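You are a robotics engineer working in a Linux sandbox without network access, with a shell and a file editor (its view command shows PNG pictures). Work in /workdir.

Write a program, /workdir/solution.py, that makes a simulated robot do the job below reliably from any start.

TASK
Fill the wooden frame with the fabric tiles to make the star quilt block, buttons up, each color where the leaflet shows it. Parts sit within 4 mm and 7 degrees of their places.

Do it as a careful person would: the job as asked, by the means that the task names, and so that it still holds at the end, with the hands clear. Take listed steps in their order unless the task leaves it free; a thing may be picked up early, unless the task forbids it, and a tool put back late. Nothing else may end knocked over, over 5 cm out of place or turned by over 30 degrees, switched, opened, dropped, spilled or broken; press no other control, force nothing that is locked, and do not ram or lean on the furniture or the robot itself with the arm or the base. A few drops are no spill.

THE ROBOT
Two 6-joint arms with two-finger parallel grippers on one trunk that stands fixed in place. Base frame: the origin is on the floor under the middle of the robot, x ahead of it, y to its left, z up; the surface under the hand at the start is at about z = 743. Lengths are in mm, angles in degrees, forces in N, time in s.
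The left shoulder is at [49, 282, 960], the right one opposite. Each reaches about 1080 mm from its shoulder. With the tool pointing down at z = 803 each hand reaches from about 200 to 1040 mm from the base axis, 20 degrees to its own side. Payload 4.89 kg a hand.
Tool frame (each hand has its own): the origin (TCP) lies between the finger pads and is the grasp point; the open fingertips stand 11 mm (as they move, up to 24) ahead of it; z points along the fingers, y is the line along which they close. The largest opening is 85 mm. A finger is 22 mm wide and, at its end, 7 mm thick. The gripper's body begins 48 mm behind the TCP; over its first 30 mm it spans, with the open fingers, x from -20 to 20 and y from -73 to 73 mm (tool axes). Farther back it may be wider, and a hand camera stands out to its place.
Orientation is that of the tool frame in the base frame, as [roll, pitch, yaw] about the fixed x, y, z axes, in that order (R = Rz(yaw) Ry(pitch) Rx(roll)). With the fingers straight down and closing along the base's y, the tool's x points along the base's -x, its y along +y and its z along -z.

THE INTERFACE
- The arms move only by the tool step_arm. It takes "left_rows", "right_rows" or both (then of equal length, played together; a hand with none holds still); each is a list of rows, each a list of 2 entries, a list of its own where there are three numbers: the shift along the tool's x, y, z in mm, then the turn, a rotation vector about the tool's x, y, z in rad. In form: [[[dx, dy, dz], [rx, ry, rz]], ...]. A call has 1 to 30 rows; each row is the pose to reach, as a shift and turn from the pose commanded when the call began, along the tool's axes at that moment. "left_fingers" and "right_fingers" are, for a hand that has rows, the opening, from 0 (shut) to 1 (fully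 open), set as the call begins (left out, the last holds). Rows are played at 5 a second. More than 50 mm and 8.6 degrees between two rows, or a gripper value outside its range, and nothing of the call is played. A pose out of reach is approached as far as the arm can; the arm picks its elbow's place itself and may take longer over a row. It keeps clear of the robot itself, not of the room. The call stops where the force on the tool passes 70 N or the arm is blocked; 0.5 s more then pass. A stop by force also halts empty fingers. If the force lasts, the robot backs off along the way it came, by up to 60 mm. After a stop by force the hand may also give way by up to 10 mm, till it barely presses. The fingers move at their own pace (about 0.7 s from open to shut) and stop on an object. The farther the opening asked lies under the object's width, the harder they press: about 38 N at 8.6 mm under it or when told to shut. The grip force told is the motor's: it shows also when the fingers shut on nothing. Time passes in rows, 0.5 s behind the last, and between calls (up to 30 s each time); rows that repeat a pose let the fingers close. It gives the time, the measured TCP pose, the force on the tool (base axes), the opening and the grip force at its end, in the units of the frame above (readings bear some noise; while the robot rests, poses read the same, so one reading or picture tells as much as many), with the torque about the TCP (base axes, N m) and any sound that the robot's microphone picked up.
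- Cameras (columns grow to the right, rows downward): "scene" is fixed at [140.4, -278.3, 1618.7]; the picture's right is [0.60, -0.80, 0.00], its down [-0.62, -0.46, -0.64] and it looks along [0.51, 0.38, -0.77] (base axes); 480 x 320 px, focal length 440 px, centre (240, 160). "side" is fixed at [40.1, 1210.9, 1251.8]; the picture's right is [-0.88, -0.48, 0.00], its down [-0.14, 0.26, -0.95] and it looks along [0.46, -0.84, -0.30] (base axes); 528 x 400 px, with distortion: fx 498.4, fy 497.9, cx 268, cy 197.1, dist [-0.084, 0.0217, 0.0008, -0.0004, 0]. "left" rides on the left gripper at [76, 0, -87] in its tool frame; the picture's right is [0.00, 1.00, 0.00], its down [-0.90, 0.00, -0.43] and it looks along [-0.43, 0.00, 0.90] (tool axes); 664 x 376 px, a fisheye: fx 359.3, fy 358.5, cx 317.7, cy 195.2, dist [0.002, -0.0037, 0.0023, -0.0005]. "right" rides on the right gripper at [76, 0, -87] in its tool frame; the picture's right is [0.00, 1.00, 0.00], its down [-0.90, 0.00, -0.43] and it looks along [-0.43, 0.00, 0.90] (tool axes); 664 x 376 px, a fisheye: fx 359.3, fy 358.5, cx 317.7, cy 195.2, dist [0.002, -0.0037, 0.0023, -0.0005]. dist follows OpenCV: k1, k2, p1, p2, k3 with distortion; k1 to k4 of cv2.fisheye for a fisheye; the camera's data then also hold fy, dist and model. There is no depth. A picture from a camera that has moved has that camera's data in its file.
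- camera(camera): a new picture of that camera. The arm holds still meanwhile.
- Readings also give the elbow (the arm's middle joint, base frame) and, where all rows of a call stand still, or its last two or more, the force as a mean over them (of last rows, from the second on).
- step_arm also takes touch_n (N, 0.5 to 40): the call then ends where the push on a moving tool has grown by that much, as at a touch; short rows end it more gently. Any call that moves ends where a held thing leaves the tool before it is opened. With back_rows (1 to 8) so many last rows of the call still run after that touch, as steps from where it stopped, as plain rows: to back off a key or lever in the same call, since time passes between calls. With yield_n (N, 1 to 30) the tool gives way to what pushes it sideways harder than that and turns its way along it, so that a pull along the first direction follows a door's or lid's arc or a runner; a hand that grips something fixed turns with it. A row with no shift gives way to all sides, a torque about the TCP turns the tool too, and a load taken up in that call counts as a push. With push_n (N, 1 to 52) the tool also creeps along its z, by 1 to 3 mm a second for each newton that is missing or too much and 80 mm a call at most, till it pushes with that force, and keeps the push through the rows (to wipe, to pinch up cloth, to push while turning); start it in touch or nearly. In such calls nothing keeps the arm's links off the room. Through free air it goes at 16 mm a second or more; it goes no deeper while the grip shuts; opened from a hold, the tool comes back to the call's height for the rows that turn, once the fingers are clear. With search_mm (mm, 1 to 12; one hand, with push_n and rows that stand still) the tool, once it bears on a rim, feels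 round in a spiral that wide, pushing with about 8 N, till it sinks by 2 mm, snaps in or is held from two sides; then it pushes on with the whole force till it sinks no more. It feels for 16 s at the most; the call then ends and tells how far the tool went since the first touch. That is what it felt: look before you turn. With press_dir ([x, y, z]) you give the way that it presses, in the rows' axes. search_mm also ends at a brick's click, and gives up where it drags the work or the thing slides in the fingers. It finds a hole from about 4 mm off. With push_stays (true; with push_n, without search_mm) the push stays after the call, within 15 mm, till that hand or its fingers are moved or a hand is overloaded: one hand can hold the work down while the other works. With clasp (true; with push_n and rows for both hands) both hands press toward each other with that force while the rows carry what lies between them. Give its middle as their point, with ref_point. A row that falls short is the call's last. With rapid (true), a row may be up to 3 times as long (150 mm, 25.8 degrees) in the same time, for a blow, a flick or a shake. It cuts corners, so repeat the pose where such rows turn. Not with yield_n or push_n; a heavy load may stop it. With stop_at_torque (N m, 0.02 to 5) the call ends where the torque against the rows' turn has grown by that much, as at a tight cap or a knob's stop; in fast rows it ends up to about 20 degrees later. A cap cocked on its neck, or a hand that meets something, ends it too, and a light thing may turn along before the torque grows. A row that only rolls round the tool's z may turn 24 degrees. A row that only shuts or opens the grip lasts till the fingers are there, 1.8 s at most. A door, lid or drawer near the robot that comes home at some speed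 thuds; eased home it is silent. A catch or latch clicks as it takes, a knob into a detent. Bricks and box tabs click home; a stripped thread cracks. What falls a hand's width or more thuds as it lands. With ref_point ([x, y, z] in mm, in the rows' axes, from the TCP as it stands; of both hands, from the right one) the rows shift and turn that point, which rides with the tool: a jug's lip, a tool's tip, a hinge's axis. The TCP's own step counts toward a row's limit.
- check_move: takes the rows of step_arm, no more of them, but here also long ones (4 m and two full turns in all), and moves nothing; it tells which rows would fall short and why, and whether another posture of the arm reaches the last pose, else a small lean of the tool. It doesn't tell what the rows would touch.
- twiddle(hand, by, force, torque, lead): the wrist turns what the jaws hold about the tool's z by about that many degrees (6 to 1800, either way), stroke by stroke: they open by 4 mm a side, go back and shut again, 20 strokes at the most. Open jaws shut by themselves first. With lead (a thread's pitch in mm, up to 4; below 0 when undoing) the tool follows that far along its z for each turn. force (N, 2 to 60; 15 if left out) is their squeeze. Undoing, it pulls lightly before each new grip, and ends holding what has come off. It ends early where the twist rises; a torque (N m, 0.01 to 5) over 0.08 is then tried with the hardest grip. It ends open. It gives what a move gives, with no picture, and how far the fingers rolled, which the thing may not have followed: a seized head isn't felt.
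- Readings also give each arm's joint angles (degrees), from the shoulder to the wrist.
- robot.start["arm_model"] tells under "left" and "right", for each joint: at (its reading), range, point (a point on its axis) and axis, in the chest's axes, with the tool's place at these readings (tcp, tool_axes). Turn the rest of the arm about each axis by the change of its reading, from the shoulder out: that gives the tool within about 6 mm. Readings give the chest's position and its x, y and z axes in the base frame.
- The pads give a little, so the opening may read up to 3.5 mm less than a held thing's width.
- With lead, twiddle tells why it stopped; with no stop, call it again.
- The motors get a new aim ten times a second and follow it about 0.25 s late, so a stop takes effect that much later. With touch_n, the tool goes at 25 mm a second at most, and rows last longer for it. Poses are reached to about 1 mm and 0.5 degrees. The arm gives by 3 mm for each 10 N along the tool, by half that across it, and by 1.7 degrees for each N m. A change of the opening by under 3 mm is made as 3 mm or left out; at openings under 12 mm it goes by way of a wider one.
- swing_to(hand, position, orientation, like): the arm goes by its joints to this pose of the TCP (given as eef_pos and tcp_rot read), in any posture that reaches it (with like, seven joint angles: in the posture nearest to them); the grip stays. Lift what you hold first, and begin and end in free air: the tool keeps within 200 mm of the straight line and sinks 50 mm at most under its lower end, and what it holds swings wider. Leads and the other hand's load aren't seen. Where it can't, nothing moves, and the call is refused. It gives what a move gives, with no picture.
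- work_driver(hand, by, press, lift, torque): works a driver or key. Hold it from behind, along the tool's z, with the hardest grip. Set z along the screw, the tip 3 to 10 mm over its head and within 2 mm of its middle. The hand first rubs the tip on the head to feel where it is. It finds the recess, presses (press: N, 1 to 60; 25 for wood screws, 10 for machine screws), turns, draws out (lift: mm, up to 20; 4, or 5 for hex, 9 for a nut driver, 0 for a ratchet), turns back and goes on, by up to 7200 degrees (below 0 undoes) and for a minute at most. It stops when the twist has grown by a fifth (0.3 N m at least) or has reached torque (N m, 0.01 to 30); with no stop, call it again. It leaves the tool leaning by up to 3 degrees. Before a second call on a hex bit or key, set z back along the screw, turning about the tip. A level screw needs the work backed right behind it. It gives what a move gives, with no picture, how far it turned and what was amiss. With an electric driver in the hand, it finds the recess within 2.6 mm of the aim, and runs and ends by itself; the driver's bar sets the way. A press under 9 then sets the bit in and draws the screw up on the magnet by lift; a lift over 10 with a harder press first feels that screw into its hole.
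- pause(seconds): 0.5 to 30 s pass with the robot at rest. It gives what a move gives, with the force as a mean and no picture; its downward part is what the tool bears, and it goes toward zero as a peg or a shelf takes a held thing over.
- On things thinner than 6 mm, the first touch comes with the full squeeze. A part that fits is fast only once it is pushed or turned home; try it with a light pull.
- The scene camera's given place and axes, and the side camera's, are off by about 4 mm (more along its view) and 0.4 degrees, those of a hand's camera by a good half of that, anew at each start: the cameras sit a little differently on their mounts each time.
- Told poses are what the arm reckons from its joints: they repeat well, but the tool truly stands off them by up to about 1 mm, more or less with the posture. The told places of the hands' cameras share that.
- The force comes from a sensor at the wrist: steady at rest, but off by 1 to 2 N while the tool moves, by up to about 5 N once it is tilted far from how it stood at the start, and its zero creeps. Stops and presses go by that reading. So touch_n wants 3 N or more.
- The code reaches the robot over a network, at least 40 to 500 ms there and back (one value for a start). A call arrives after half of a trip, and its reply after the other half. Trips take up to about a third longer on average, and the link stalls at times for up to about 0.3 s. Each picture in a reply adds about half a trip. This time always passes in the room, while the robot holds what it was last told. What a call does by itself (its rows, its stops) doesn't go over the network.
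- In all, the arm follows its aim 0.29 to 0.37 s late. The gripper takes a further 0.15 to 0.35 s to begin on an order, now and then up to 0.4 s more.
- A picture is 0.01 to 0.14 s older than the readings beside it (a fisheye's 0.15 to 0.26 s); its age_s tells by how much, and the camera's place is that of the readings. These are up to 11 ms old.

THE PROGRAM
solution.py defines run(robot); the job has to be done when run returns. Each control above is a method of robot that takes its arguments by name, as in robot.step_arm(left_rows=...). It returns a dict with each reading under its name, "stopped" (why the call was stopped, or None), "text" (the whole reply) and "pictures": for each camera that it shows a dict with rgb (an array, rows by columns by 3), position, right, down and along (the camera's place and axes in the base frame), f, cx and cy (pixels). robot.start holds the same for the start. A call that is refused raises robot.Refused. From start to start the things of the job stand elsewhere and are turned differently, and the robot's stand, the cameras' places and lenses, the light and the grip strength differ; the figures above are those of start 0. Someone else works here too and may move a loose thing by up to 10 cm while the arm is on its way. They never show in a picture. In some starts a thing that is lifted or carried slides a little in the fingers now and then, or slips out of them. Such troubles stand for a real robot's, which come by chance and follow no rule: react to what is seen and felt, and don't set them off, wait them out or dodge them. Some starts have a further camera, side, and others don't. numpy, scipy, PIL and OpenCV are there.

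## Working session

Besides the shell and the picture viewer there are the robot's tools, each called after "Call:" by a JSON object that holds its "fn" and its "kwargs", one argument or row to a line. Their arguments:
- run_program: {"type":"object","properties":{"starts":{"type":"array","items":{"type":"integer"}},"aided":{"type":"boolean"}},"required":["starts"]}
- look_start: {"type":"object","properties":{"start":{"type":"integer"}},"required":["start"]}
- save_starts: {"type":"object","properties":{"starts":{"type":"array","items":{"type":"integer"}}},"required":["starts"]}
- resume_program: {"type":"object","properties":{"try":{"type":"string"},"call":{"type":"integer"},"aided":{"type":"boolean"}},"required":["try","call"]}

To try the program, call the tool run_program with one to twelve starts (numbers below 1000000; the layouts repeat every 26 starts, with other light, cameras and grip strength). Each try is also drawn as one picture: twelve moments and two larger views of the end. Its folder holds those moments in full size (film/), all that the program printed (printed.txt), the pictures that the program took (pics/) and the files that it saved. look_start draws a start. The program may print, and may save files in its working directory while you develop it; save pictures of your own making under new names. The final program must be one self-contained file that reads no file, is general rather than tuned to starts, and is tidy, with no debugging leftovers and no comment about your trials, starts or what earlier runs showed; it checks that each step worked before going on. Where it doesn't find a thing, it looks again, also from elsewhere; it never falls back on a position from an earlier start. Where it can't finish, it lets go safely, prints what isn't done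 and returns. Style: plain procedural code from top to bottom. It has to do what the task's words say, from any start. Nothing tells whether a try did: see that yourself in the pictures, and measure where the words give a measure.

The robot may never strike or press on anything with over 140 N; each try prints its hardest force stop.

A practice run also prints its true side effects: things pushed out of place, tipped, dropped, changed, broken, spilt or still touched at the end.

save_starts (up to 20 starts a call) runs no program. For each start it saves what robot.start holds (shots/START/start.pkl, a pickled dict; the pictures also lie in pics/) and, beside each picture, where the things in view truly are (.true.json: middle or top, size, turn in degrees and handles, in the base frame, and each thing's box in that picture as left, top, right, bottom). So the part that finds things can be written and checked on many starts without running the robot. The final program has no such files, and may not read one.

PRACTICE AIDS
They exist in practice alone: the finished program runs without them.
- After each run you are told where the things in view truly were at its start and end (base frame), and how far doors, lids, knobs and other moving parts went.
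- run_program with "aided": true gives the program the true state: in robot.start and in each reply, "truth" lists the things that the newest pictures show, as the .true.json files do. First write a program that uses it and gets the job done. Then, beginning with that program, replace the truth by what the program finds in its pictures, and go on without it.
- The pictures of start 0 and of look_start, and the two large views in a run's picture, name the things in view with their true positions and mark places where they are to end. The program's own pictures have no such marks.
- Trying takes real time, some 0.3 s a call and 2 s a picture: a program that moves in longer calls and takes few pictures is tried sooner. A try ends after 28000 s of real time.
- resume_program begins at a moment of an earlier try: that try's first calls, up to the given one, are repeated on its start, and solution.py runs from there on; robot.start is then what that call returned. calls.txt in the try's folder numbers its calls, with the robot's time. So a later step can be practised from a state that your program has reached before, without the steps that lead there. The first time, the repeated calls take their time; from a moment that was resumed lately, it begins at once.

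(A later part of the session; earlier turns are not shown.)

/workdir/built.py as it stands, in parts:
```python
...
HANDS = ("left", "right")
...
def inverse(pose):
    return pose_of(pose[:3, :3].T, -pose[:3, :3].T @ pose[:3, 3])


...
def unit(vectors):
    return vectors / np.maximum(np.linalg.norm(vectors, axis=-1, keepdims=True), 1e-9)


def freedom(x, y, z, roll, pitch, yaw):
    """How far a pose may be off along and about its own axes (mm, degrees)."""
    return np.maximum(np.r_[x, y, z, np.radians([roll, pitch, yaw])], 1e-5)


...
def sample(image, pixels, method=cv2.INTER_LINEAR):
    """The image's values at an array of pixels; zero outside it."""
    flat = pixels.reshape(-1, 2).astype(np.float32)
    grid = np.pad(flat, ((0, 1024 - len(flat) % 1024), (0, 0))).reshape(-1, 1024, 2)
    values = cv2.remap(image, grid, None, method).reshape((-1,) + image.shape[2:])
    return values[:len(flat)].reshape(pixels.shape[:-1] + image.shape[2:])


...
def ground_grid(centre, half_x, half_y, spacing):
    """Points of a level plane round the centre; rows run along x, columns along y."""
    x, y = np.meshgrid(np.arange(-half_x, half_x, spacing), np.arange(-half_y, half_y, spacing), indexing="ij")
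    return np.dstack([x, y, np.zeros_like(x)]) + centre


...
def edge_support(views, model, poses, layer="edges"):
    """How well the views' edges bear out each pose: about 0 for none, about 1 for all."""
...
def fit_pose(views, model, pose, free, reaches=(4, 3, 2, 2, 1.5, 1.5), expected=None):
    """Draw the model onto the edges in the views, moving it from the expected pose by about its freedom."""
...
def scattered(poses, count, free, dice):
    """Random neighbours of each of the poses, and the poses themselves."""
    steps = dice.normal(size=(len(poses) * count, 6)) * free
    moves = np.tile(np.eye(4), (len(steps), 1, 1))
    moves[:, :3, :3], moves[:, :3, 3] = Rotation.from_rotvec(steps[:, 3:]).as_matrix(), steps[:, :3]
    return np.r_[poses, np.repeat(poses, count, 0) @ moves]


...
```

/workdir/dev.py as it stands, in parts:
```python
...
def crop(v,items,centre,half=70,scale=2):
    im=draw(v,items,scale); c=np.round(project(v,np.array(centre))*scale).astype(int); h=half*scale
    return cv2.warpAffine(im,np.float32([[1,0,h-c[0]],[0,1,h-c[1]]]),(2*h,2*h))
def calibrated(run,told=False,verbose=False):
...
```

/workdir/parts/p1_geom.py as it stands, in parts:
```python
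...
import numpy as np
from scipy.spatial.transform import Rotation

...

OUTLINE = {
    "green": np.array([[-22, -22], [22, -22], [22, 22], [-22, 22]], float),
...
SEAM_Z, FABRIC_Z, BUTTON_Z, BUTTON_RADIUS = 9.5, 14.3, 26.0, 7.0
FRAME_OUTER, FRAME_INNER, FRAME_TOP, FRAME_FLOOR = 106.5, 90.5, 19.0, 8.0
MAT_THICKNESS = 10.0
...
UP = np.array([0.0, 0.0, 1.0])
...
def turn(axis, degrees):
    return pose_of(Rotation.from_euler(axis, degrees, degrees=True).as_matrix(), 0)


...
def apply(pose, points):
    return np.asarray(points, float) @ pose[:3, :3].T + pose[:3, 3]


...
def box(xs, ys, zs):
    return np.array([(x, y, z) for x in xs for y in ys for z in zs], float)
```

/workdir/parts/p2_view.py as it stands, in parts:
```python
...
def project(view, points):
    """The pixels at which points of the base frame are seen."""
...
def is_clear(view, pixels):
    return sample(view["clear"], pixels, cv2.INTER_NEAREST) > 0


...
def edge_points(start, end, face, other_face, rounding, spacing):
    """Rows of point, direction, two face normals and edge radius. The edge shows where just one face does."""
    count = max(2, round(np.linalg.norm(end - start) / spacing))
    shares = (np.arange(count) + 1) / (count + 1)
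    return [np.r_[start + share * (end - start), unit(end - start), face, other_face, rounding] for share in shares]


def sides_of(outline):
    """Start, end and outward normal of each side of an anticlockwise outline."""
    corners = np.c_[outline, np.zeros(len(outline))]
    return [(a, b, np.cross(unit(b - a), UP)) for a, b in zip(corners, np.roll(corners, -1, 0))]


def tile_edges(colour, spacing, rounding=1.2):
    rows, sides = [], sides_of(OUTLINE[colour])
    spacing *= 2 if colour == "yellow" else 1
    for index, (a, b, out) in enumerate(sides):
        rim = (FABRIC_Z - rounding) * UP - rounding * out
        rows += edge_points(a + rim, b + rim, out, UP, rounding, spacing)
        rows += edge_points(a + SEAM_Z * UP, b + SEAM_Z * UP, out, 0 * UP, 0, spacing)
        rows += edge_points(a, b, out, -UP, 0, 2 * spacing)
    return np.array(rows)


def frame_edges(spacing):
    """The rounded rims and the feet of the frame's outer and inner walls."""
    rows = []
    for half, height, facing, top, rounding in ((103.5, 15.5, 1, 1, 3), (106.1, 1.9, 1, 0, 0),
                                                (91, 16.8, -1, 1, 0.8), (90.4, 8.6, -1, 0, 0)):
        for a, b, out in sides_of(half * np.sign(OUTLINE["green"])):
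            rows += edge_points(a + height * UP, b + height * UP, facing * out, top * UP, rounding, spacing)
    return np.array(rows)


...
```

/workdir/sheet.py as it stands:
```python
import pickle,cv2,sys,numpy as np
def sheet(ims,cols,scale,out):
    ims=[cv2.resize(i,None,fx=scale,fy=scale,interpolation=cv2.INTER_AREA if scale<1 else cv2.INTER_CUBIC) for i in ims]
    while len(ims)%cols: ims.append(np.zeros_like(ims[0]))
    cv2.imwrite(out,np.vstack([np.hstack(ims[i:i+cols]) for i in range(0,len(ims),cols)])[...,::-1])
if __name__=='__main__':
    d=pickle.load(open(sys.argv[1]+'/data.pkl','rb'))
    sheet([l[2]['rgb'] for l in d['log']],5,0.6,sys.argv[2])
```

View /workdir/v/a.png

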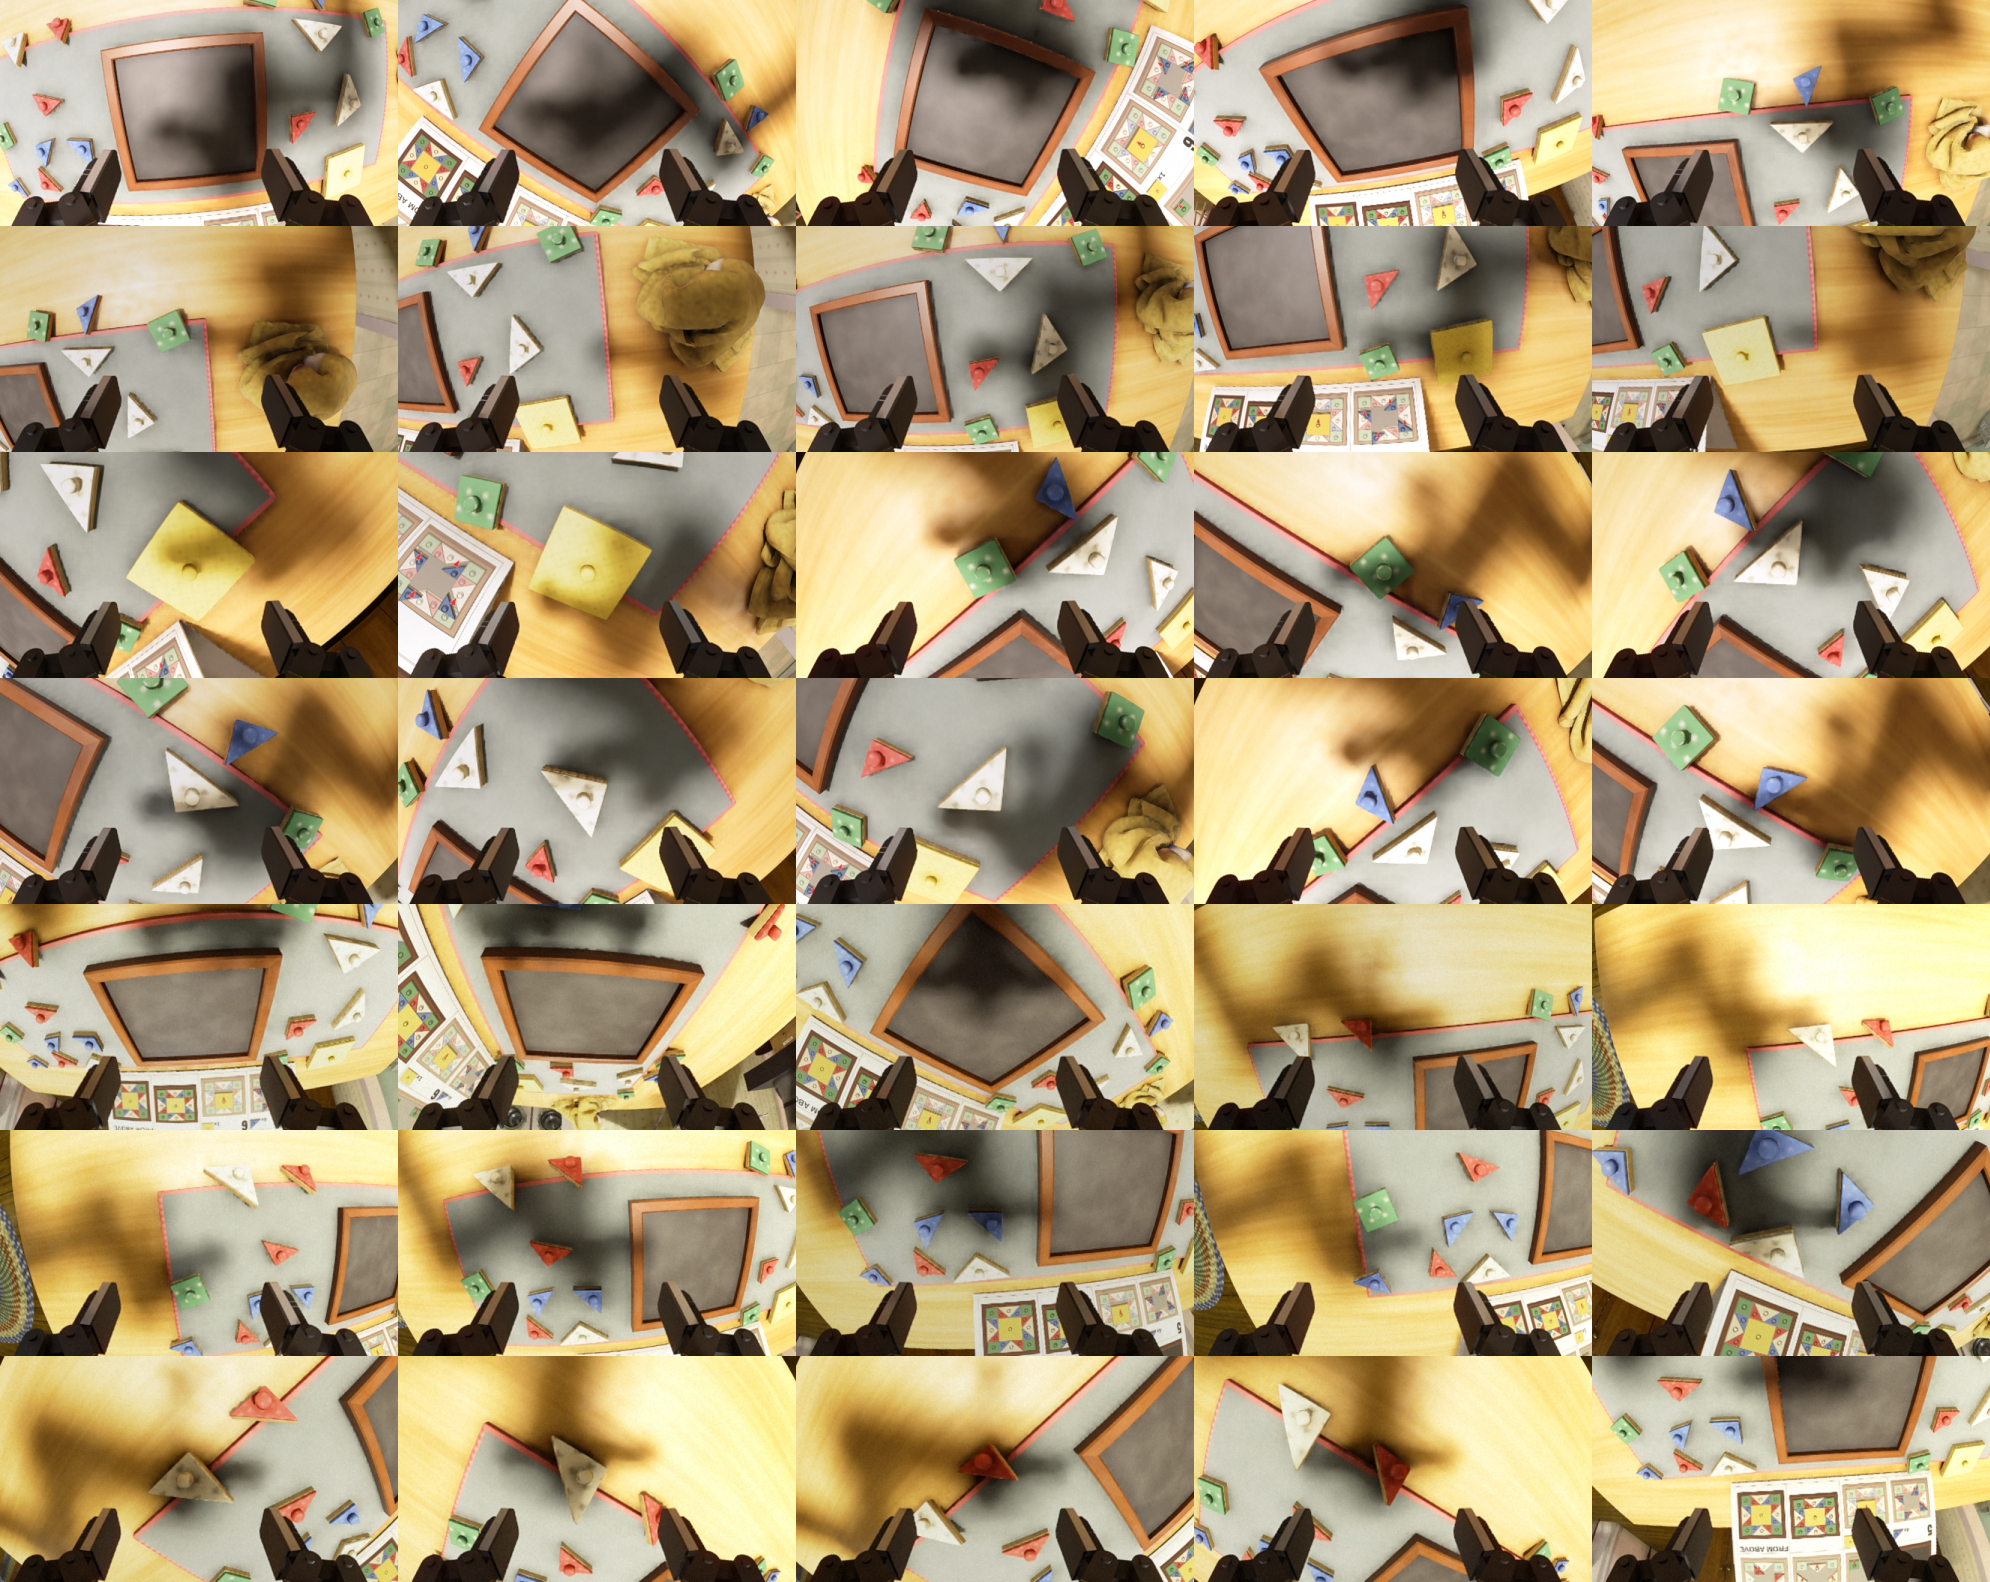

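```bash
cd /workdir && python - <<'E'
import re
s=open('parts/p1_geom.py').read()
a=s.index('OUTLINE = {');b=s.index('FRAME_OUTER')
s=s[:a]+'''SQUARE = np.array([[-1.0, -1.0], [1.0, -1.0], [1.0, 1.0], [-1.0, 1.0]])
SMALL_TRIANGLE = np.array([[-12.8, -12.8], [30.8, -12.8], [-12.8, 30.8]])
OUTLINE = {"green": 22.1 * SQUARE, "cream": np.array([[-44.0, -18.2], [44.0, -18.2], [0.0, 25.8]]),
           "red": SMALL_TRIANGLE, "blue": SMALL_TRIANGLE, "yellow": 44.6 * SQUARE}
SEAM_Z, FABRIC_Z, BUTTON_Z, BUTTON_RADIUS = 9.9, 14.8, 26.0, 7.0
'''+s[b:]
open('parts/p1_geom.py','w').write(s)
s=open('parts/p2_view.py').read()
a=s.index('def tile_edges');b=s.index('def frame_edges')
s=s[:a]+'''def tile_edges(colour, spacing):
    """The rounded rim of a tile's fabric, its seam with the wood and the wood's foot."""
    rows, spacing = [], spacing * (2 if colour == "yellow" else 1)
    for a, b, out in sides_of(OUTLINE[colour]):
        lines = [(FABRIC_Z - 1.2, 1.2, UP, 1.2), (SEAM_Z, 0.5, 0 * UP, 0), (0.6, 0.3, -UP, 0)]
        if colour in ("cream", "yellow"):
            lines.append((FABRIC_Z - 1, 0.5, 0 * UP, 0))
        for height, inset, other_face, rounding in lines:
            offset = height * UP - inset * out
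            rows += edge_points(a + offset, b + offset, out, other_face, rounding, spacing * (1 if rounding else 1.6))
    return np.array(rows)


'''+s[b:]
s=s.replace('half * np.sign(OUTLINE["green"])','half * SQUARE')
open('parts/p2_view.py','w').write(s)
E
cat >> dev.py <<'E'
K={'large square tile':'yellow','small square tile':'green','large triangle tile':'cream','small triangle tile':'red'}
def true_tiles(T):
    out=[];n=0
    for t in T:
        if t['name'] not in K: continue
        k=K[t['name']]
        if k=='red':
            n+=1
            if n>4:k='blue'
        out.append((k,np.array(t['centre']),t['yaw']+(180 if k=='cream' else 0),t['tilt']))
    return out
def bbc(k,p): return apply(p,np.r_[(OUTLINE[k].max(0)+OUTLINE[k].min(0))/2,13])
E
cat > t8.py <<'E'
from dev import *
ims=[]
for run in ('runs/005_start3','runs/005_start6'):
    d,V,fr=calibrated(run)
    for k,c,y,t in true_tiles(d['truth']):
        if t>60:
            vs=[v for v in V if is_clear(v,project(v,c+box((-20,20),(-20,20),(0,)))).all()]
            vs=sorted(vs,key=lambda v:np.linalg.norm(v['pose'][:3,3]-c))[:12]
            ims+=[crop(v,[],c,55,3) for v in vs]
            print([v['tag'] for v in vs])
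sheet(ims,6,1,'v/a.png')
E
python t8.py
```

```text
['close', 'close', 'close', 'close', 'close', 'survey', 'survey', 'leaflet']
['close', 'close', 'close', 'close', 'close', 'survey', 'survey']
```

View /workdir/v/a.png

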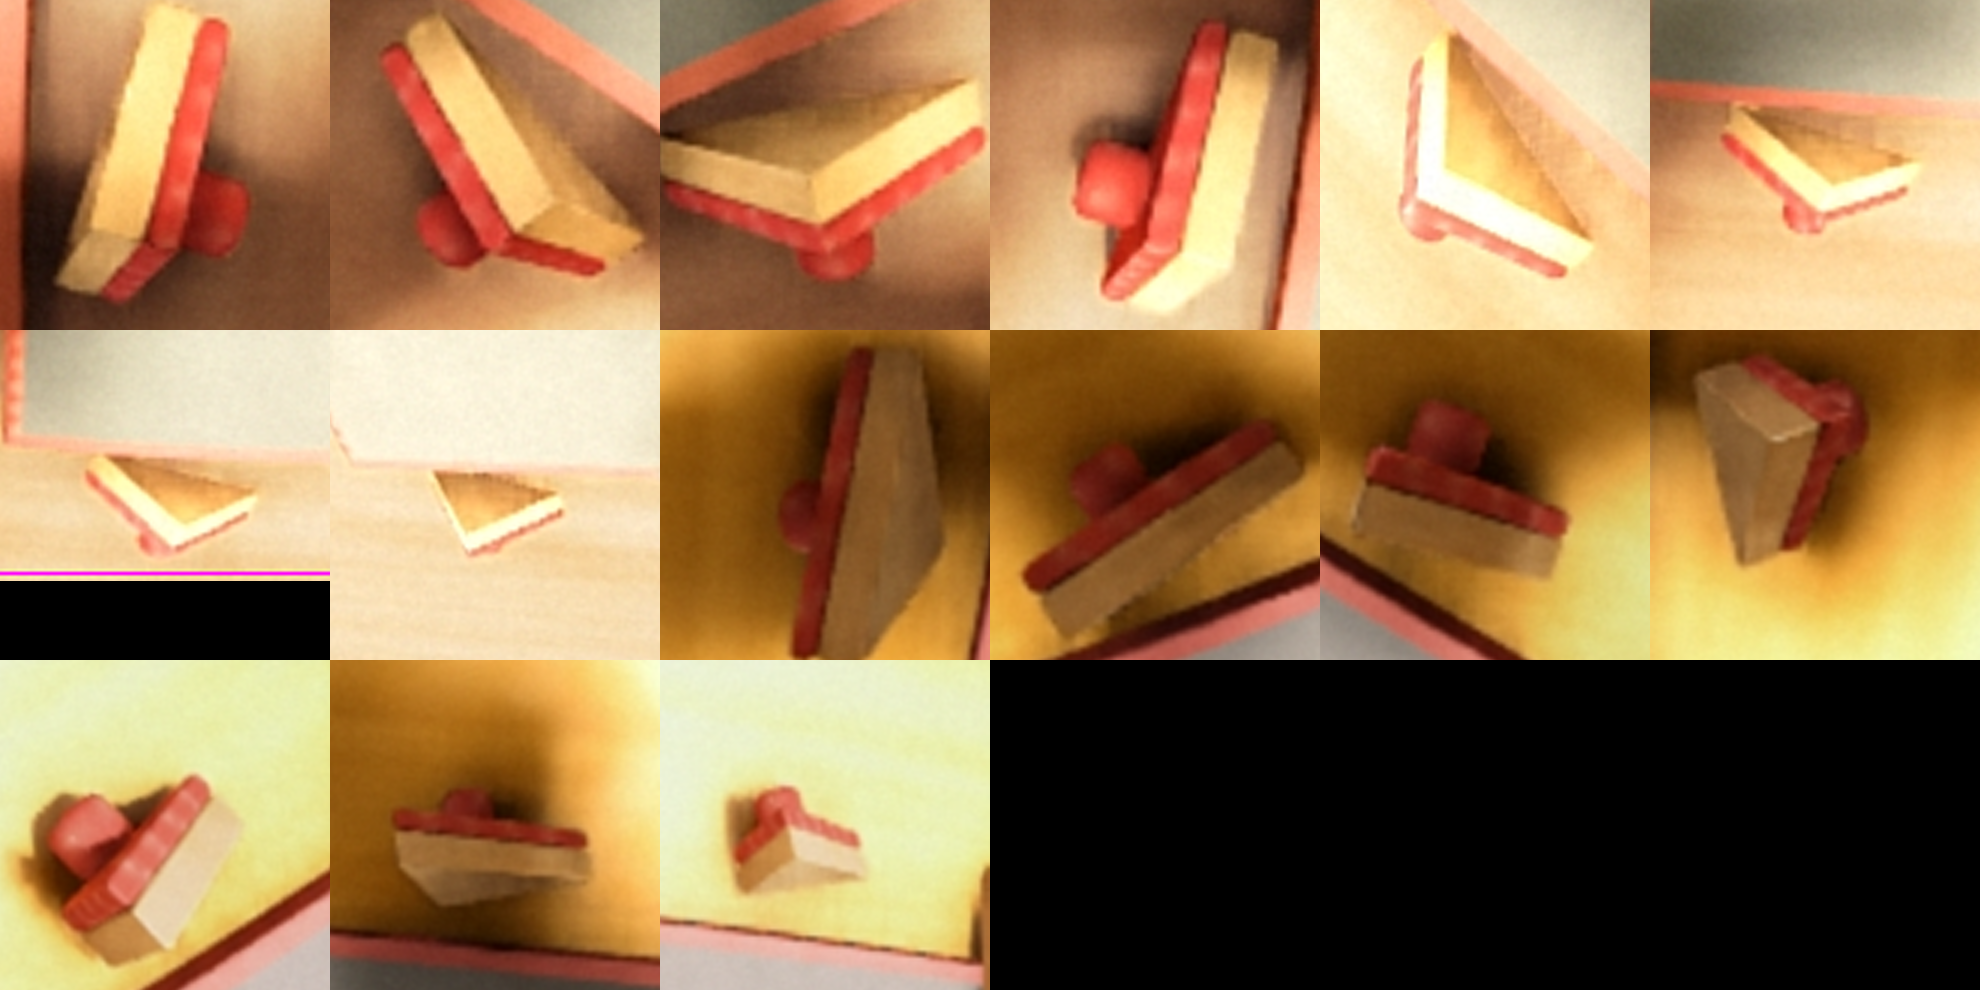

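```bash
cd /workdir && cat > parts/p3_find.py <<'E'

# ---------------------------------------------------------------- finding tiles

def likeness(view, colour, pixels):
    """How much the pixels look like fabric of that colour."""
    bright, redness, yellowness = np.moveaxis(sample(view["tone"], pixels) - view["grey"], -1, 0)
    if colour == "cream":
        return 0.6 * (bright - np.hypot(redness, yellowness - 0.05))
    return np.maximum(0, {"green": -redness + 0.8 * np.minimum(yellowness, 0), "red": redness - 0.8 * abs(yellowness),
                          "blue": 0.1 - yellowness - 0.5 * abs(redness), "yellow": yellowness - 2 * abs(redness)}[colour])


def body_of(colour):
    """The corners of a tile and of its button."""
    layers = (OUTLINE[colour], 0), (OUTLINE[colour], FABRIC_Z), (0.8 * BUTTON_RADIUS * SQUARE, BUTTON_Z)
    return np.array([(x, y, z) for outline, z in layers for x, y in outline])


def fabric_marks(colour):
    """Rows of point, normal and a flag: 1 on the fabric, 0 on the wood and just off the tile."""
    rows = [np.r_[0, 0, BUTTON_Z - 4, UP, 1]]
    for a, b, out in sides_of(OUTLINE[colour]):
        rows.append(np.r_[0, 0, BUTTON_Z - 4, out, 1])
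        for point in np.linspace(a, b, 9)[1::2]:
            rows += [np.r_[0.8 * point + FABRIC_Z * UP, UP, 1], np.r_[point + 5 * out + SEAM_Z * UP, UP, 0],
                     np.r_[point + (SEAM_Z + 2) * UP, out, 1], np.r_[point + 0.5 * SEAM_Z * UP, out, 0]]
    return np.array(rows)


def fabric_contrast(views, colour, poses):
    """For each pose: by how much the tile's fabric shows more of its colour than what lies beside it."""
    marks, total, count = fabric_marks(colour), 0, 1e-6
    groups, rotations = np.c_[marks[:, 6], 1 - marks[:, 6]], np.swapaxes(poses[:, :3, :3], 1, 2)
    points = marks[:, :3] @ rotations + poses[:, None, :3, 3]
    for view in views:
        sight, pixels = np.einsum("nij,nj->ni", rotations, unit(view["pose"][:3, 3] - poses[:, :3, 3])), project(view, points)
        weight = np.maximum(sight @ marks[:, 3:6].T, 0) ** 2 * is_clear(view, pixels)
        total, count = total + (likeness(view, colour, pixels) * weight) @ groups, count + weight @ groups
    return (total / count) @ (1, -1) * np.minimum(1, count.min(1) / 5)


def tile_merit(views, colour, poses, spacing=4, layer="edges"):
    contrast = fabric_contrast(views, colour, poses)
    return 0.6 * edge_support(views, tile_edges(colour, spacing), poses, layer) + 0.6 * contrast / (abs(contrast) + 0.2)


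def views_of(views, spot, count=4):
    """The nearest views that show most of what lies round the spot."""
    patch = ground_grid(spot + (5, 5, 0), 25, 25, 10)
    showing = [view for view in views if is_clear(view, project(view, patch)).mean() > 0.7]
    return sorted(showing, key=lambda view: np.linalg.norm(view["pose"][:3, 3] - spot))[:count]


def resting_guesses(colour, spot, levels, tipped, dice, count=5000):
    """Random poses of a tile near the spot: flat or leaning, or else tipped over one of its sides."""
    spins, tilts = dice.uniform(0, 360, count), np.maximum(dice.uniform(-25, 40, count), 0)
    if tipped:
        sides = sides_of(OUTLINE[colour])
        on_button = 90 + np.degrees(np.arctan2(sides[0][0] @ sides[0][2] - BUTTON_RADIUS, BUTTON_Z - FABRIC_Z))
        spins = dice.choice([-np.degrees(np.arctan2(out[1], out[0])) for _, _, out in sides], count)
        tilts = dice.choice((55, 70, 90, on_button, 180), count, p=(0.1, 0.1, 0.35, 0.35, 0.1))
    poses = np.tile(np.eye(4), (count, 1, 1))
    poses[:, :3, :3] = Rotation.from_euler("ZYZ", np.c_[dice.uniform(0, 360, count), tilts, spins], degrees=True).as_matrix()
    poses[:, :2, 3] = spot[:2] + dice.normal(0, 6, (count, 2)) - FABRIC_Z * poses[:, :2, 2]
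    poses[:, 2, 3] = dice.choice(levels, count) - (poses[:, 2, :3] @ body_of(colour).T).min(1)
    return poses


def best_tile(views, colour, poses, dice):
    """Improve the most promising of the poses on the views; gives the tile at the best one."""
    poses = poses[np.argsort(-fabric_contrast(views, colour, poses))[:600]]
    for keep, count, share in ((24, 20, 1), (12, 30, 0.7), (8, 40, 0.4)):
        poses = poses[np.argsort(-tile_merit(views, colour, poses, 9, "wide edges"))[:keep]]
        poses = scattered(poses, count, share * freedom(2, 2, 3, 6, 6, 5), dice)
    poses = poses[np.argsort(-tile_merit(views, colour, poses, 9))[:3]]
    poses = np.array([fit_pose(views, tile_edges(colour, 4), pose, freedom(5, 5, 5, 8, 8, 8), (3, 2, 1.5, 1.5))
                      for pose in poses])
    merits = tile_merit(views, colour, poses)
    return {"colour": colour, "pose": poses[merits.argmax()], "merit": merits.max()}


def locate_tile(views, colour, spot, levels):
    dice = np.random.default_rng(0)
    tile = best_tile(views, colour, resting_guesses(colour, spot, levels, False, dice), dice)
    if tile["merit"] < SURE_MERIT:
        tipped = best_tile(views, colour, resting_guesses(colour, spot, levels, True, dice, 15000), dice)
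        return tipped if tipped["merit"] > tile["merit"] + 0.03 else tile
    return tile


def colour_spots(views, colour, grid, spacing):
    """The places of a level grid that stand out as blobs of that colour, the plainest first."""
    total, count = 0, 1e-3
    size = 0.27 * np.sqrt(cv2.contourArea(OUTLINE[colour].astype(np.float32))) / spacing
    for view in views:
        pixels = project(view, grid)
        clear = is_clear(view, pixels).astype(float)
        cover = cv2.GaussianBlur(clear, (0, 0), size)
        smooth = cv2.GaussianBlur(likeness(view, colour, pixels) * clear, (0, 0), size) / np.maximum(cover, 1e-3)
        (xx, xy), (_, yy) = (np.gradient(slope) for slope in np.gradient(smooth))
        weight = clear * cover ** 4 * (250 / np.linalg.norm(grid - view["pose"][:3, 3], axis=2)) ** 6
        total, count = total + weight * np.array([xx, xy, yy]), count + weight
    xx, xy, yy = total / count * size ** 2
    blob = -(xx + yy) / 2 - 0.9 * np.hypot((xx - yy) / 2, xy)
    peaks = (blob == cv2.dilate(blob, np.ones((9, 9)))) & (blob > 0.002)
    return grid[peaks][np.argsort(-blob[peaks])], np.sort(blob[peaks])[::-1]

SURE_MERIT = 0.65
E
cat >> dev.py <<'E'
def prepared(run):
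    d,V,fr=calibrated(run);F=fr['left']
    for h in HANDS:
        ring=apply(fr[h],[(x,s*118,0) for x in range(-100,100,10) for s in(1,-1)])
        g=np.median(np.concatenate([sample(v['tone'],project(v,ring))[is_clear(v,project(v,ring))] for v in V if v['hand']==h and v['tag']=='frame']),0)
        for v in V:
            if v['hand']==h: v['grey']=g
    return d,V,F
E
cat > t9.py <<'E'
from dev import *
for run in sorted(glob.glob('runs/005_*')):
    d,V,F=prepared(run);V=[v for v in V if v['tag'] in('frame','survey')];T=true_tiles(d['truth'])
    grid=apply(F,ground_grid(np.array([-50,0,12.]),300,480,3));print(run)
    for k in OUTLINE:
        t=time.time();S,B=colour_spots(V,k,grid,3);L=apply(inverse(F),S)
        ok=~((L[:,0]>180)&(abs(L[:,1])<230));S=S[ok];B=B[ok];L=L[ok]
        C=np.array([c for kk,c,_,_ in T if kk==k]);D=np.linalg.norm(S[:,None,:2]-C[:,:2],axis=2)
        print('  ',k,'%.1fs'%(time.time()-t),' '.join(('%d*'%(b*1000) if dd.min()<25 else '%d(%d,%d)'%(b*1000,*l[:2])) for b,dd,l in zip(B[:7],D,L)),[int(np.argmax(x<25)) if x.min()<25 else None for x in D.T])
E
python t9.py
```

```text
runs/005_start1
   green 0.2s 48* 47* 47* 45* 44* 41* 36* [0, 1, 5, 3]
   cream 0.2s 134(64,380) 71(70,-69) 59(178,-143) 57(-125,-122) 55(67,68) 54(118,371) 51(118,-359) [16, 25, 24, 22]
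   red 0.1s 102* 94* 88* 82* 20(-143,374) 16(-143,-371) 14(16,-374) [0, 2, 1, 3]
   blue 0.2s 89* 79(93,-359) 71* 59(0,-272) 33(225,-233) 30(159,152) 24(165,-248) [0, 2]
   yellow 0.2s 76(-44,437) 42(-116,470) 41* 24(-157,-473) 22(-343,-440) 20(-296,308) 20(49,422) [2]
runs/005_start15
   green 0.2s 60* 57* 56* 52* 13(174,308) 11(142,350) 9(100,314) [2, 3, 1, 0]
   cream 0.2s 78(49,-357) 77* 66(145,350) 59(172,-201) 53(64,-72) 50(171,197) 49(174,308) [19, 7, 9, 1]
   red 0.2s 88* 84* 80* 74* 23(-146,-357) 20(16,-375) 20(-110,-375) [3, 2, 0, 1]
   blue 0.1s 119(157,-374) 87* 87* 83(28,-255) 26(75,-78) 20(79,78) 20(-173,161) [1, 2]
   yellow 0.2s 48(165,242) 34(-178,-168) 31(-166,-66) 30(-182,197) 30(-122,-450) 29(162,-233) 29(-343,404) [None]
runs/005_start22
   green 0.2s 82* 64* 63* 63* 59* 11(-244,-341) 9(163,-227) [2, 4, 1, 0]
   cream 0.2s 63(172,197) 47(-184,170) 47(67,-74) 46(7,-128) 44(67,68) 42(73,137) 42(162,299) [7, 13, 14, 12]
   red 0.1s 83* 69* 67* 65* 26(-142,371) 21(135,371) 18(136,329) [0, 1, 3, 2]
   blue 0.1s 111(103,-365) 104* 88* 85(28,-254) 36(169,-197) 31(117,-173) 30(118,-206) [1, 2]
   yellow 0.2s 51* 47(-128,-407) 41(118,-413) 34(-343,-440) 31(-169,398) 31(67,404) 30(-35,431) [0]
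runs/005_start3
   green 0.2s 57* 55* 55* 54* 9(165,347) 8(180,299) 8(123,332) [3, 2, 1, 0]
   cream 0.2s 78(121,329) 65(66,-71) 62(144,284) 53* 53* 48(-211,-167) 48* [6, 4, 11, 3]
   red 0.1s 98* 96* 86* 31* 27(31,-380) 26(81,-377) 24(-73,-380) [1, 0, 3, 2]
   blue 0.1s 131(52,-389) 98* 91(28,-254) 83* 26(-112,185) 25(-91,365) 24(-116,-380) [3, 1]
   yellow 0.2s 70(-106,455) 67(-34,443) 29* 20(117,308) 16(-343,383) 15(129,275) 10(-274,-341) [2]
runs/005_start6
   green 0.1s 53* 50* 48* 44* 13(-167,-377) 9(-164,-260) 8(-226,-374) [0, 1, 3, 2]
   cream 0.2s 103(90,386) 71* 62(147,380) 62(-2,-137) 61(66,-68) 56* 56(141,326) [1, 5, 12, 8]
   red 0.1s 97* 87* 84* 38* 21(54,371) 20(-143,371) 19(132,-374) [0, 2, 1, 3]
   blue 0.1s 102(72,-356) 88* 85(27,-254) 82* 27(114,-206) 25(168,-197) 20(114,-170) [3, 1]
   yellow 0.2s 78(168,242) 78(-343,320) 55(-230,395) 54(180,-332) 53(-98,-473) 49(144,-464) 49(-343,401) [9]
runs/005_start7
   green 0.1s 75* 60* 60* 59* 56* 9(34,353) 6(171,350) [3, 1, 4, 0]
   cream 0.2s 82* 70* 58* 57(67,-68) 45(103,320) 44(118,-299) 44(130,374) [9, 0, 1, 2]
   red 0.1s 95* 94* 83* 80* 27(-142,-371) 24(133,-371) 18(-25,-374) [2, 3, 0, 1]
   blue 0.1s 101* 98(103,-332) 87* 87(28,-251) 30(171,-197) 26(-148,194) 26(-19,-359) [2, 0]
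   yellow 0.2s 72* 56(-37,443) 48(-343,380) 28(-112,455) 25(177,242) 23(-208,398) 21(-178,-92) [0]
```

```bash
cd /workdir && cat > t10.py <<'E'
from dev import *
ims=[]
for run in sorted(glob.glob('runs/005_*')):
    d,V,F=prepared(run);V=[v for v in V if v['tag'] in('frame','survey')];T=true_tiles(d['truth'])
    grid=ground_grid(F[:3,3]+[-50,0,12.],280,480,2)
    tot=0;cnt=1e-3;col=0
    for v in V:
        px=project(v,grid);w=is_clear(v,px)*(250/np.linalg.norm(grid-v['pose'][:3,3],axis=2))**3
        e=sample(v['edges'],px);z=np.sqrt(e[...,0]+1j*e[...,1]);n=np.dstack([z.real,z.imag])
        g=[(n*j).sum(2) for j in np.gradient(px,axis=(0,1))];q=g[0]+1j*g[1];q=(q/(abs(q)+1e-9)*abs(z))**2
        tot=tot+q*w;cnt=cnt+w;col=col+sample(v['picture']['rgb'],px)*w[...,None]
    q=tot/cnt
    hsv=np.dstack([(np.angle(q)/np.pi*90)%180,np.full(q.shape,255),np.clip(abs(q)*250,0,255)]).astype(np.uint8)
    ims+=[(col/cnt[...,None]).astype(np.uint8)[::-1,::-1],cv2.cvtColor(hsv,cv2.COLOR_HSV2RGB)[::-1,::-1]]
sheet(ims,4,1,'v/a.png')
E
python t10.py
```

```text
(no output)
```

View /workdir/v/a.png

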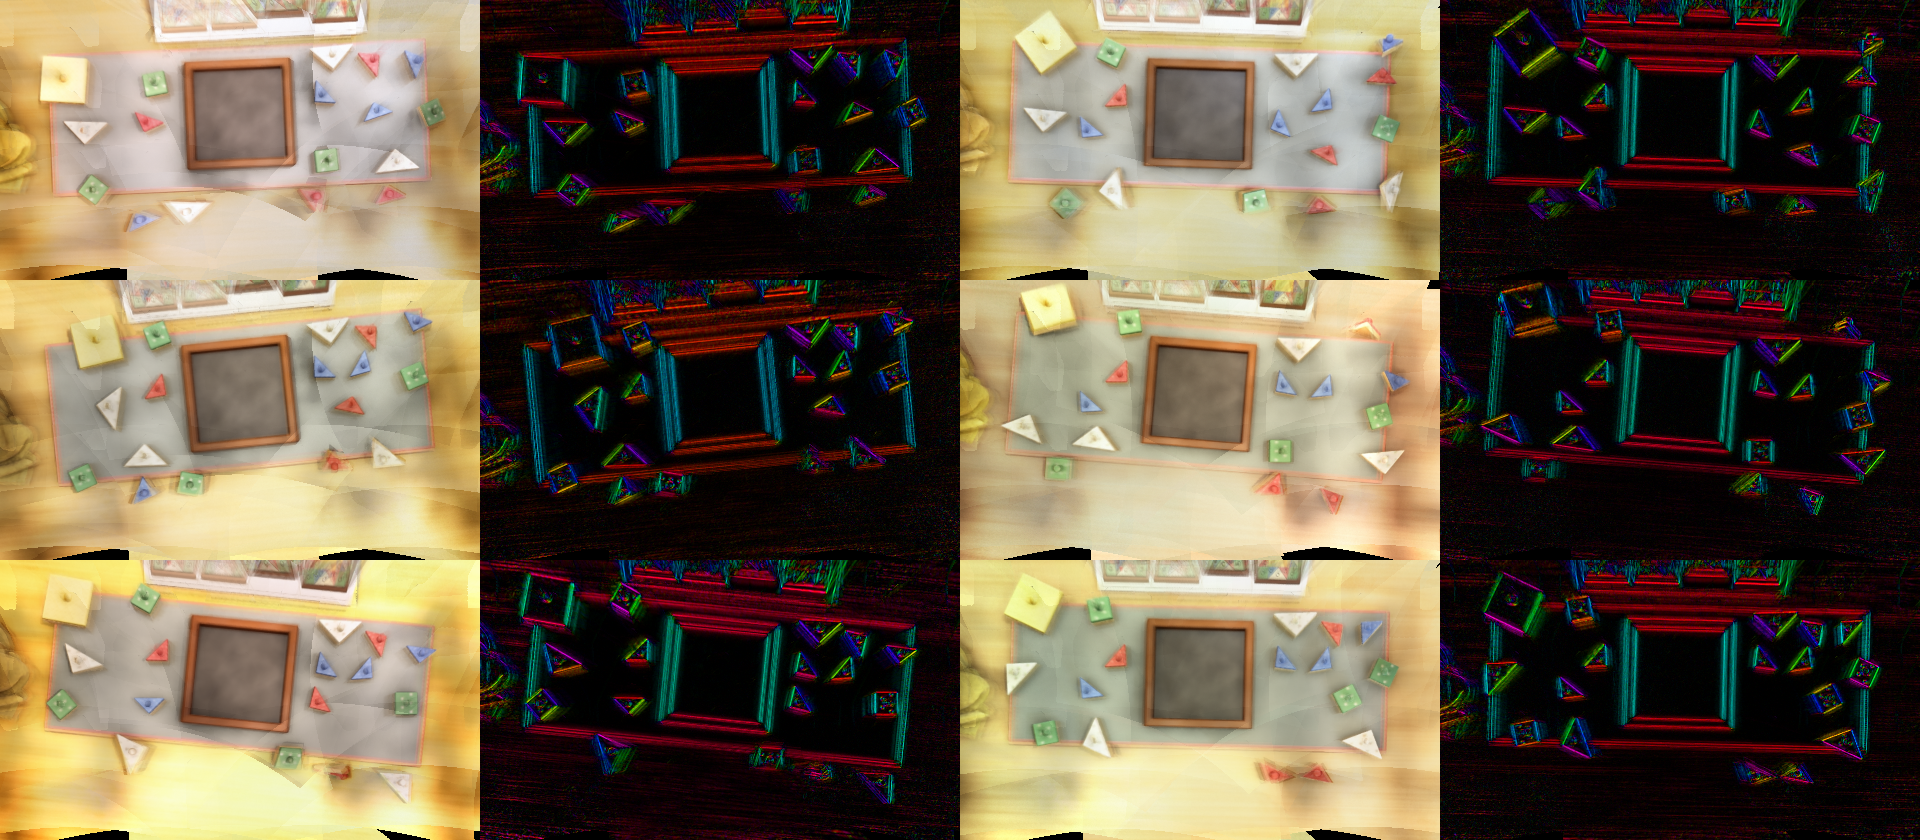

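```bash
cd /workdir && python - <<'E'
s=open('parts/p3_find.py').read()
a=s.index('def colour_spots')
s=s[:a]+'''def peaks_of(scores, least):
    """Rows and columns of the local maxima, the highest first."""
    rows, columns = np.nonzero((scores == cv2.dilate(scores, np.ones((11, 11)))) & (scores > least))
    order = np.argsort(-scores[rows, columns])
    return rows[order], columns[order]


def nearness(view, grid):
    return (250 / np.linalg.norm(grid - view["pose"][:3, 3], axis=2)) ** 4


def blob_scores(views, colour, grid):
    """How much each place of a ground grid stands out as a tile-sized blob of that colour."""
    total, count = 0, 1e-2
    size = 0.27 * np.sqrt(cv2.contourArea(OUTLINE[colour].astype(np.float32))) / GRID
    for view in views:
        pixels = project(view, grid)
        clear = is_clear(view, pixels).astype(float)
        cover = cv2.GaussianBlur(clear, (0, 0), size)
        smooth = cv2.GaussianBlur(likeness(view, colour, pixels) * clear, (0, 0), size) / np.maximum(cover, 1e-3)
        (xx, xy), (_, yy) = (np.gradient(slope) for slope in np.gradient(smooth))
        weight = clear * cover ** 4 * nearness(view, grid)
        total, count = total + weight * np.array([xx, xy, yy]), count + weight
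    xx, xy, yy = total / count * size ** 2
    return -(xx + yy) / 2 - 0.9 * np.hypot((xx - yy) / 2, xy)


def outline_scores(views, outline, grid, yaws):
    """For each place of a ground grid: how well edges follow the outline there, and at which yaw."""
    total, count = 0, 1e-5
    for view in views:
        pixels = project(view, grid)
        normal = np.sqrt(sample(view["edges"], pixels) @ (1, 1j))
        across = np.dstack([(normal.conj() * slope).real for slope in np.gradient(pixels @ (1, 1j))])
        weight = is_clear(view, pixels) * nearness(view, grid)
        total, count = total + weight * (abs(normal) * (unit(across) @ (1, 1j))) ** 2, count + weight
    edges, scores = gaussian_filter((total / count).astype(np.complex64), 1), []
    for yaw in yaws:
        sides = []
        for a, b, out in sides_of(outline @ turn("z", yaw)[:2, :2].T):
            along = np.minimum((edges * complex(out[0], -out[1]) ** 2).real, 0.25)
            offsets = np.round(np.linspace(a, b, 10)[1:-1, :2] / GRID).astype(int)
            sides.append(np.mean([np.roll(along, -offset, (0, 1)) for offset in offsets], 0))
        scores.append(2 * (np.min(sides, 0) + np.mean(sides, 0)))
    return np.max(scores, 0), np.asarray(yaws)[np.argmax(scores, 0)]

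SURE_MERIT = 0.65
GRID = 3.0
'''
open('parts/p3_find.py','w').write(s)
s=open('parts/p1_geom.py').read()
s=s.replace('from scipy.spatial','from scipy.ndimage import gaussian_filter\nfrom scipy.spatial')
open('parts/p1_geom.py','w').write(s)
E
cat > t9.py <<'E'
from dev import *
for run in sorted(glob.glob('runs/005_*')):
    d,V,F=prepared(run);V=[v for v in V if v['tag'] in('frame','survey')];T=true_tiles(d['truth'])
    grid=ground_grid(F[:3,3]+[-50,0,10.],300,480,3);print(run)
    for k in OUTLINE:
        t=time.time()
        sc=outline_scores(V,OUTLINE[k],grid,range(0,360,10) if k=='cream' else range(0,90,6))[0] if k in('cream','yellow') else blob_scores(V,k,grid)
        pk=peaks_of(sc,.003);S=grid[pk];B=sc[pk];L=apply(inverse(F),S)
        ok=~((L[:,0]>180)&(abs(L[:,1])<230));S=S[ok];B=B[ok];L=L[ok]
        C=np.array([c for kk,c,_,_ in T if kk==k]);D=np.linalg.norm(S[:,None,:2]-C[:,:2],axis=2)
        print('  ',k,'%.1fs'%(time.time()-t),' '.join(('%d*%d'%(b*1000,dd.min()) if dd.min()<25 else '%d(%d,%d)'%(b*1000,*l[:2])) for b,dd,l in zip(B[:6],D,L)),[int(np.argmax(x<25)) if x.min()<25 else None for x in D.T])
E
python t9.py
```

```text
runs/005_start1
   green 0.1s 47*7 46*7 43*11 42*9 38*12 28(201,-233) [1, 0, 3, 2]
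   cream 0.2s 1000*5 965*2 953*5 916*5 703(109,-268) 675(-203,209) [2, 0, 3, 1]
   red 0.1s 101*14 94*12 92*17 91*18 19(-142,372) 17(-144,-372) [0, 3, 2, 1]
   blue 0.1s 86*18 76(93,-361) 72*13 57(1,-273) 29(163,155) 25(167,-250) [0, 2]
   yellow 0.2s 990*4 431(85,152) 267(89,-328) 254(66,-155) 250(48,-233) 249(49,154) [0]
runs/005_start15
   green 0.2s 59*7 56*4 55*5 51*9 11(177,311) 9(143,352) [2, 3, 1, 0]
   cream 0.2s 998*5 934*4 914*3 875*1 707(26,159) 684(90,-363) [2, 1, 0, 3]
   red 0.1s 85*20 79*12 77*19 73*14 24(-143,-358) 20(-110,-375) [3, 1, 0, 2]
   blue 0.1s 115(159,-376) 87*15 82*15 80(29,-254) 26(78,-78) 22(-172,162) [2, 1]
   yellow 0.2s 983*5 334(-348,-64) 328(-354,133) 277(44,424) 260(-91,-323) 253(-41,418) [0]
runs/005_start22
   green 0.1s 79*9 62*4 61*5 59*8 10(-248,-342) 9(-296,-282) [2, 3, 1, 0]
   cream 0.2s 976*6 975*5 963*2 924*4 725(105,-270) 715(26,160) [1, 2, 0, 3]
   red 0.1s 81*15 68*18 67*12 63*18 23(-141,370) 19(136,371) [0, 1, 3, 2]
   blue 0.1s 109(104,-366) 104*15 86*14 81(31,-256) 36(170,-198) 30(118,-175) [1, 2]
   yellow 0.2s 972*5 411(53,-225) 395(-361,-95) 322(44,423) 305(45,197) 257(66,-154) [0]
runs/005_start3
   green 0.2s 56*7 54*6 54*8 53*2 9(181,300) 8(165,350) [3, 1, 2, 0]
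   cream 0.2s 992*6 980*4 956*3 925*3 700(153,-321) 681(24,161) [1, 2, 0, 3]
   red 0.1s 100*15 97*14 88*16 30*8 27(31,-379) 24(82,-375) [1, 0, 3, 2]
   blue 0.1s 128(53,-390) 96*14 85(30,-253) 83*15 26(-113,186) 23(-115,-382) [3, 1]
   yellow 0.2s 900*4 335(-359,106) 305(-343,-96) 263(-41,418) 261(64,-154) 255(42,421) [0]
runs/005_start6
   green 0.1s 53*7 50*7 48*11 44*5 11(-166,-378) 9(-166,-260) [0, 1, 3, 2]
   cream 0.2s 1000*3 982*6 932*5 921*2 721(94,-271) 718(-40,-160) [3, 0, 1, 2]
   red 0.1s 94*14 88*17 85*16 40*12 20(57,373) 18(-144,-80) [0, 2, 1, 3]
   blue 0.1s 100(75,-357) 86*15 80(28,-253) 79*14 25(117,-208) 25(171,-200) [3, 1]
   yellow 0.2s 980*5 403(45,-327) 397(53,-223) 334(173,267) 321(-25,422) 299(-93,-325) [0]
runs/005_start7
   green 0.1s 73*8 59*8 57*10 57*10 57*3 8(34,351) [4, 1, 3, 0]
   cream 0.2s 1000*6 1000*2 979*2 931*3 761(111,-336) 729(27,159) [2, 1, 0, 3]
   red 0.1s 97*16 91*18 84*14 80*16 27(-139,-369) 21(133,-374) [2, 3, 1, 0]
   blue 0.1s 97(105,-333) 95*15 85*17 83(31,-254) 31(170,-196) 26(-150,194) [2, 1]
   yellow 0.2s 925*2 455(-100,234) 385(-57,-319) 380(51,-220) 323(-86,159) 321(-348,-50) [0]
```

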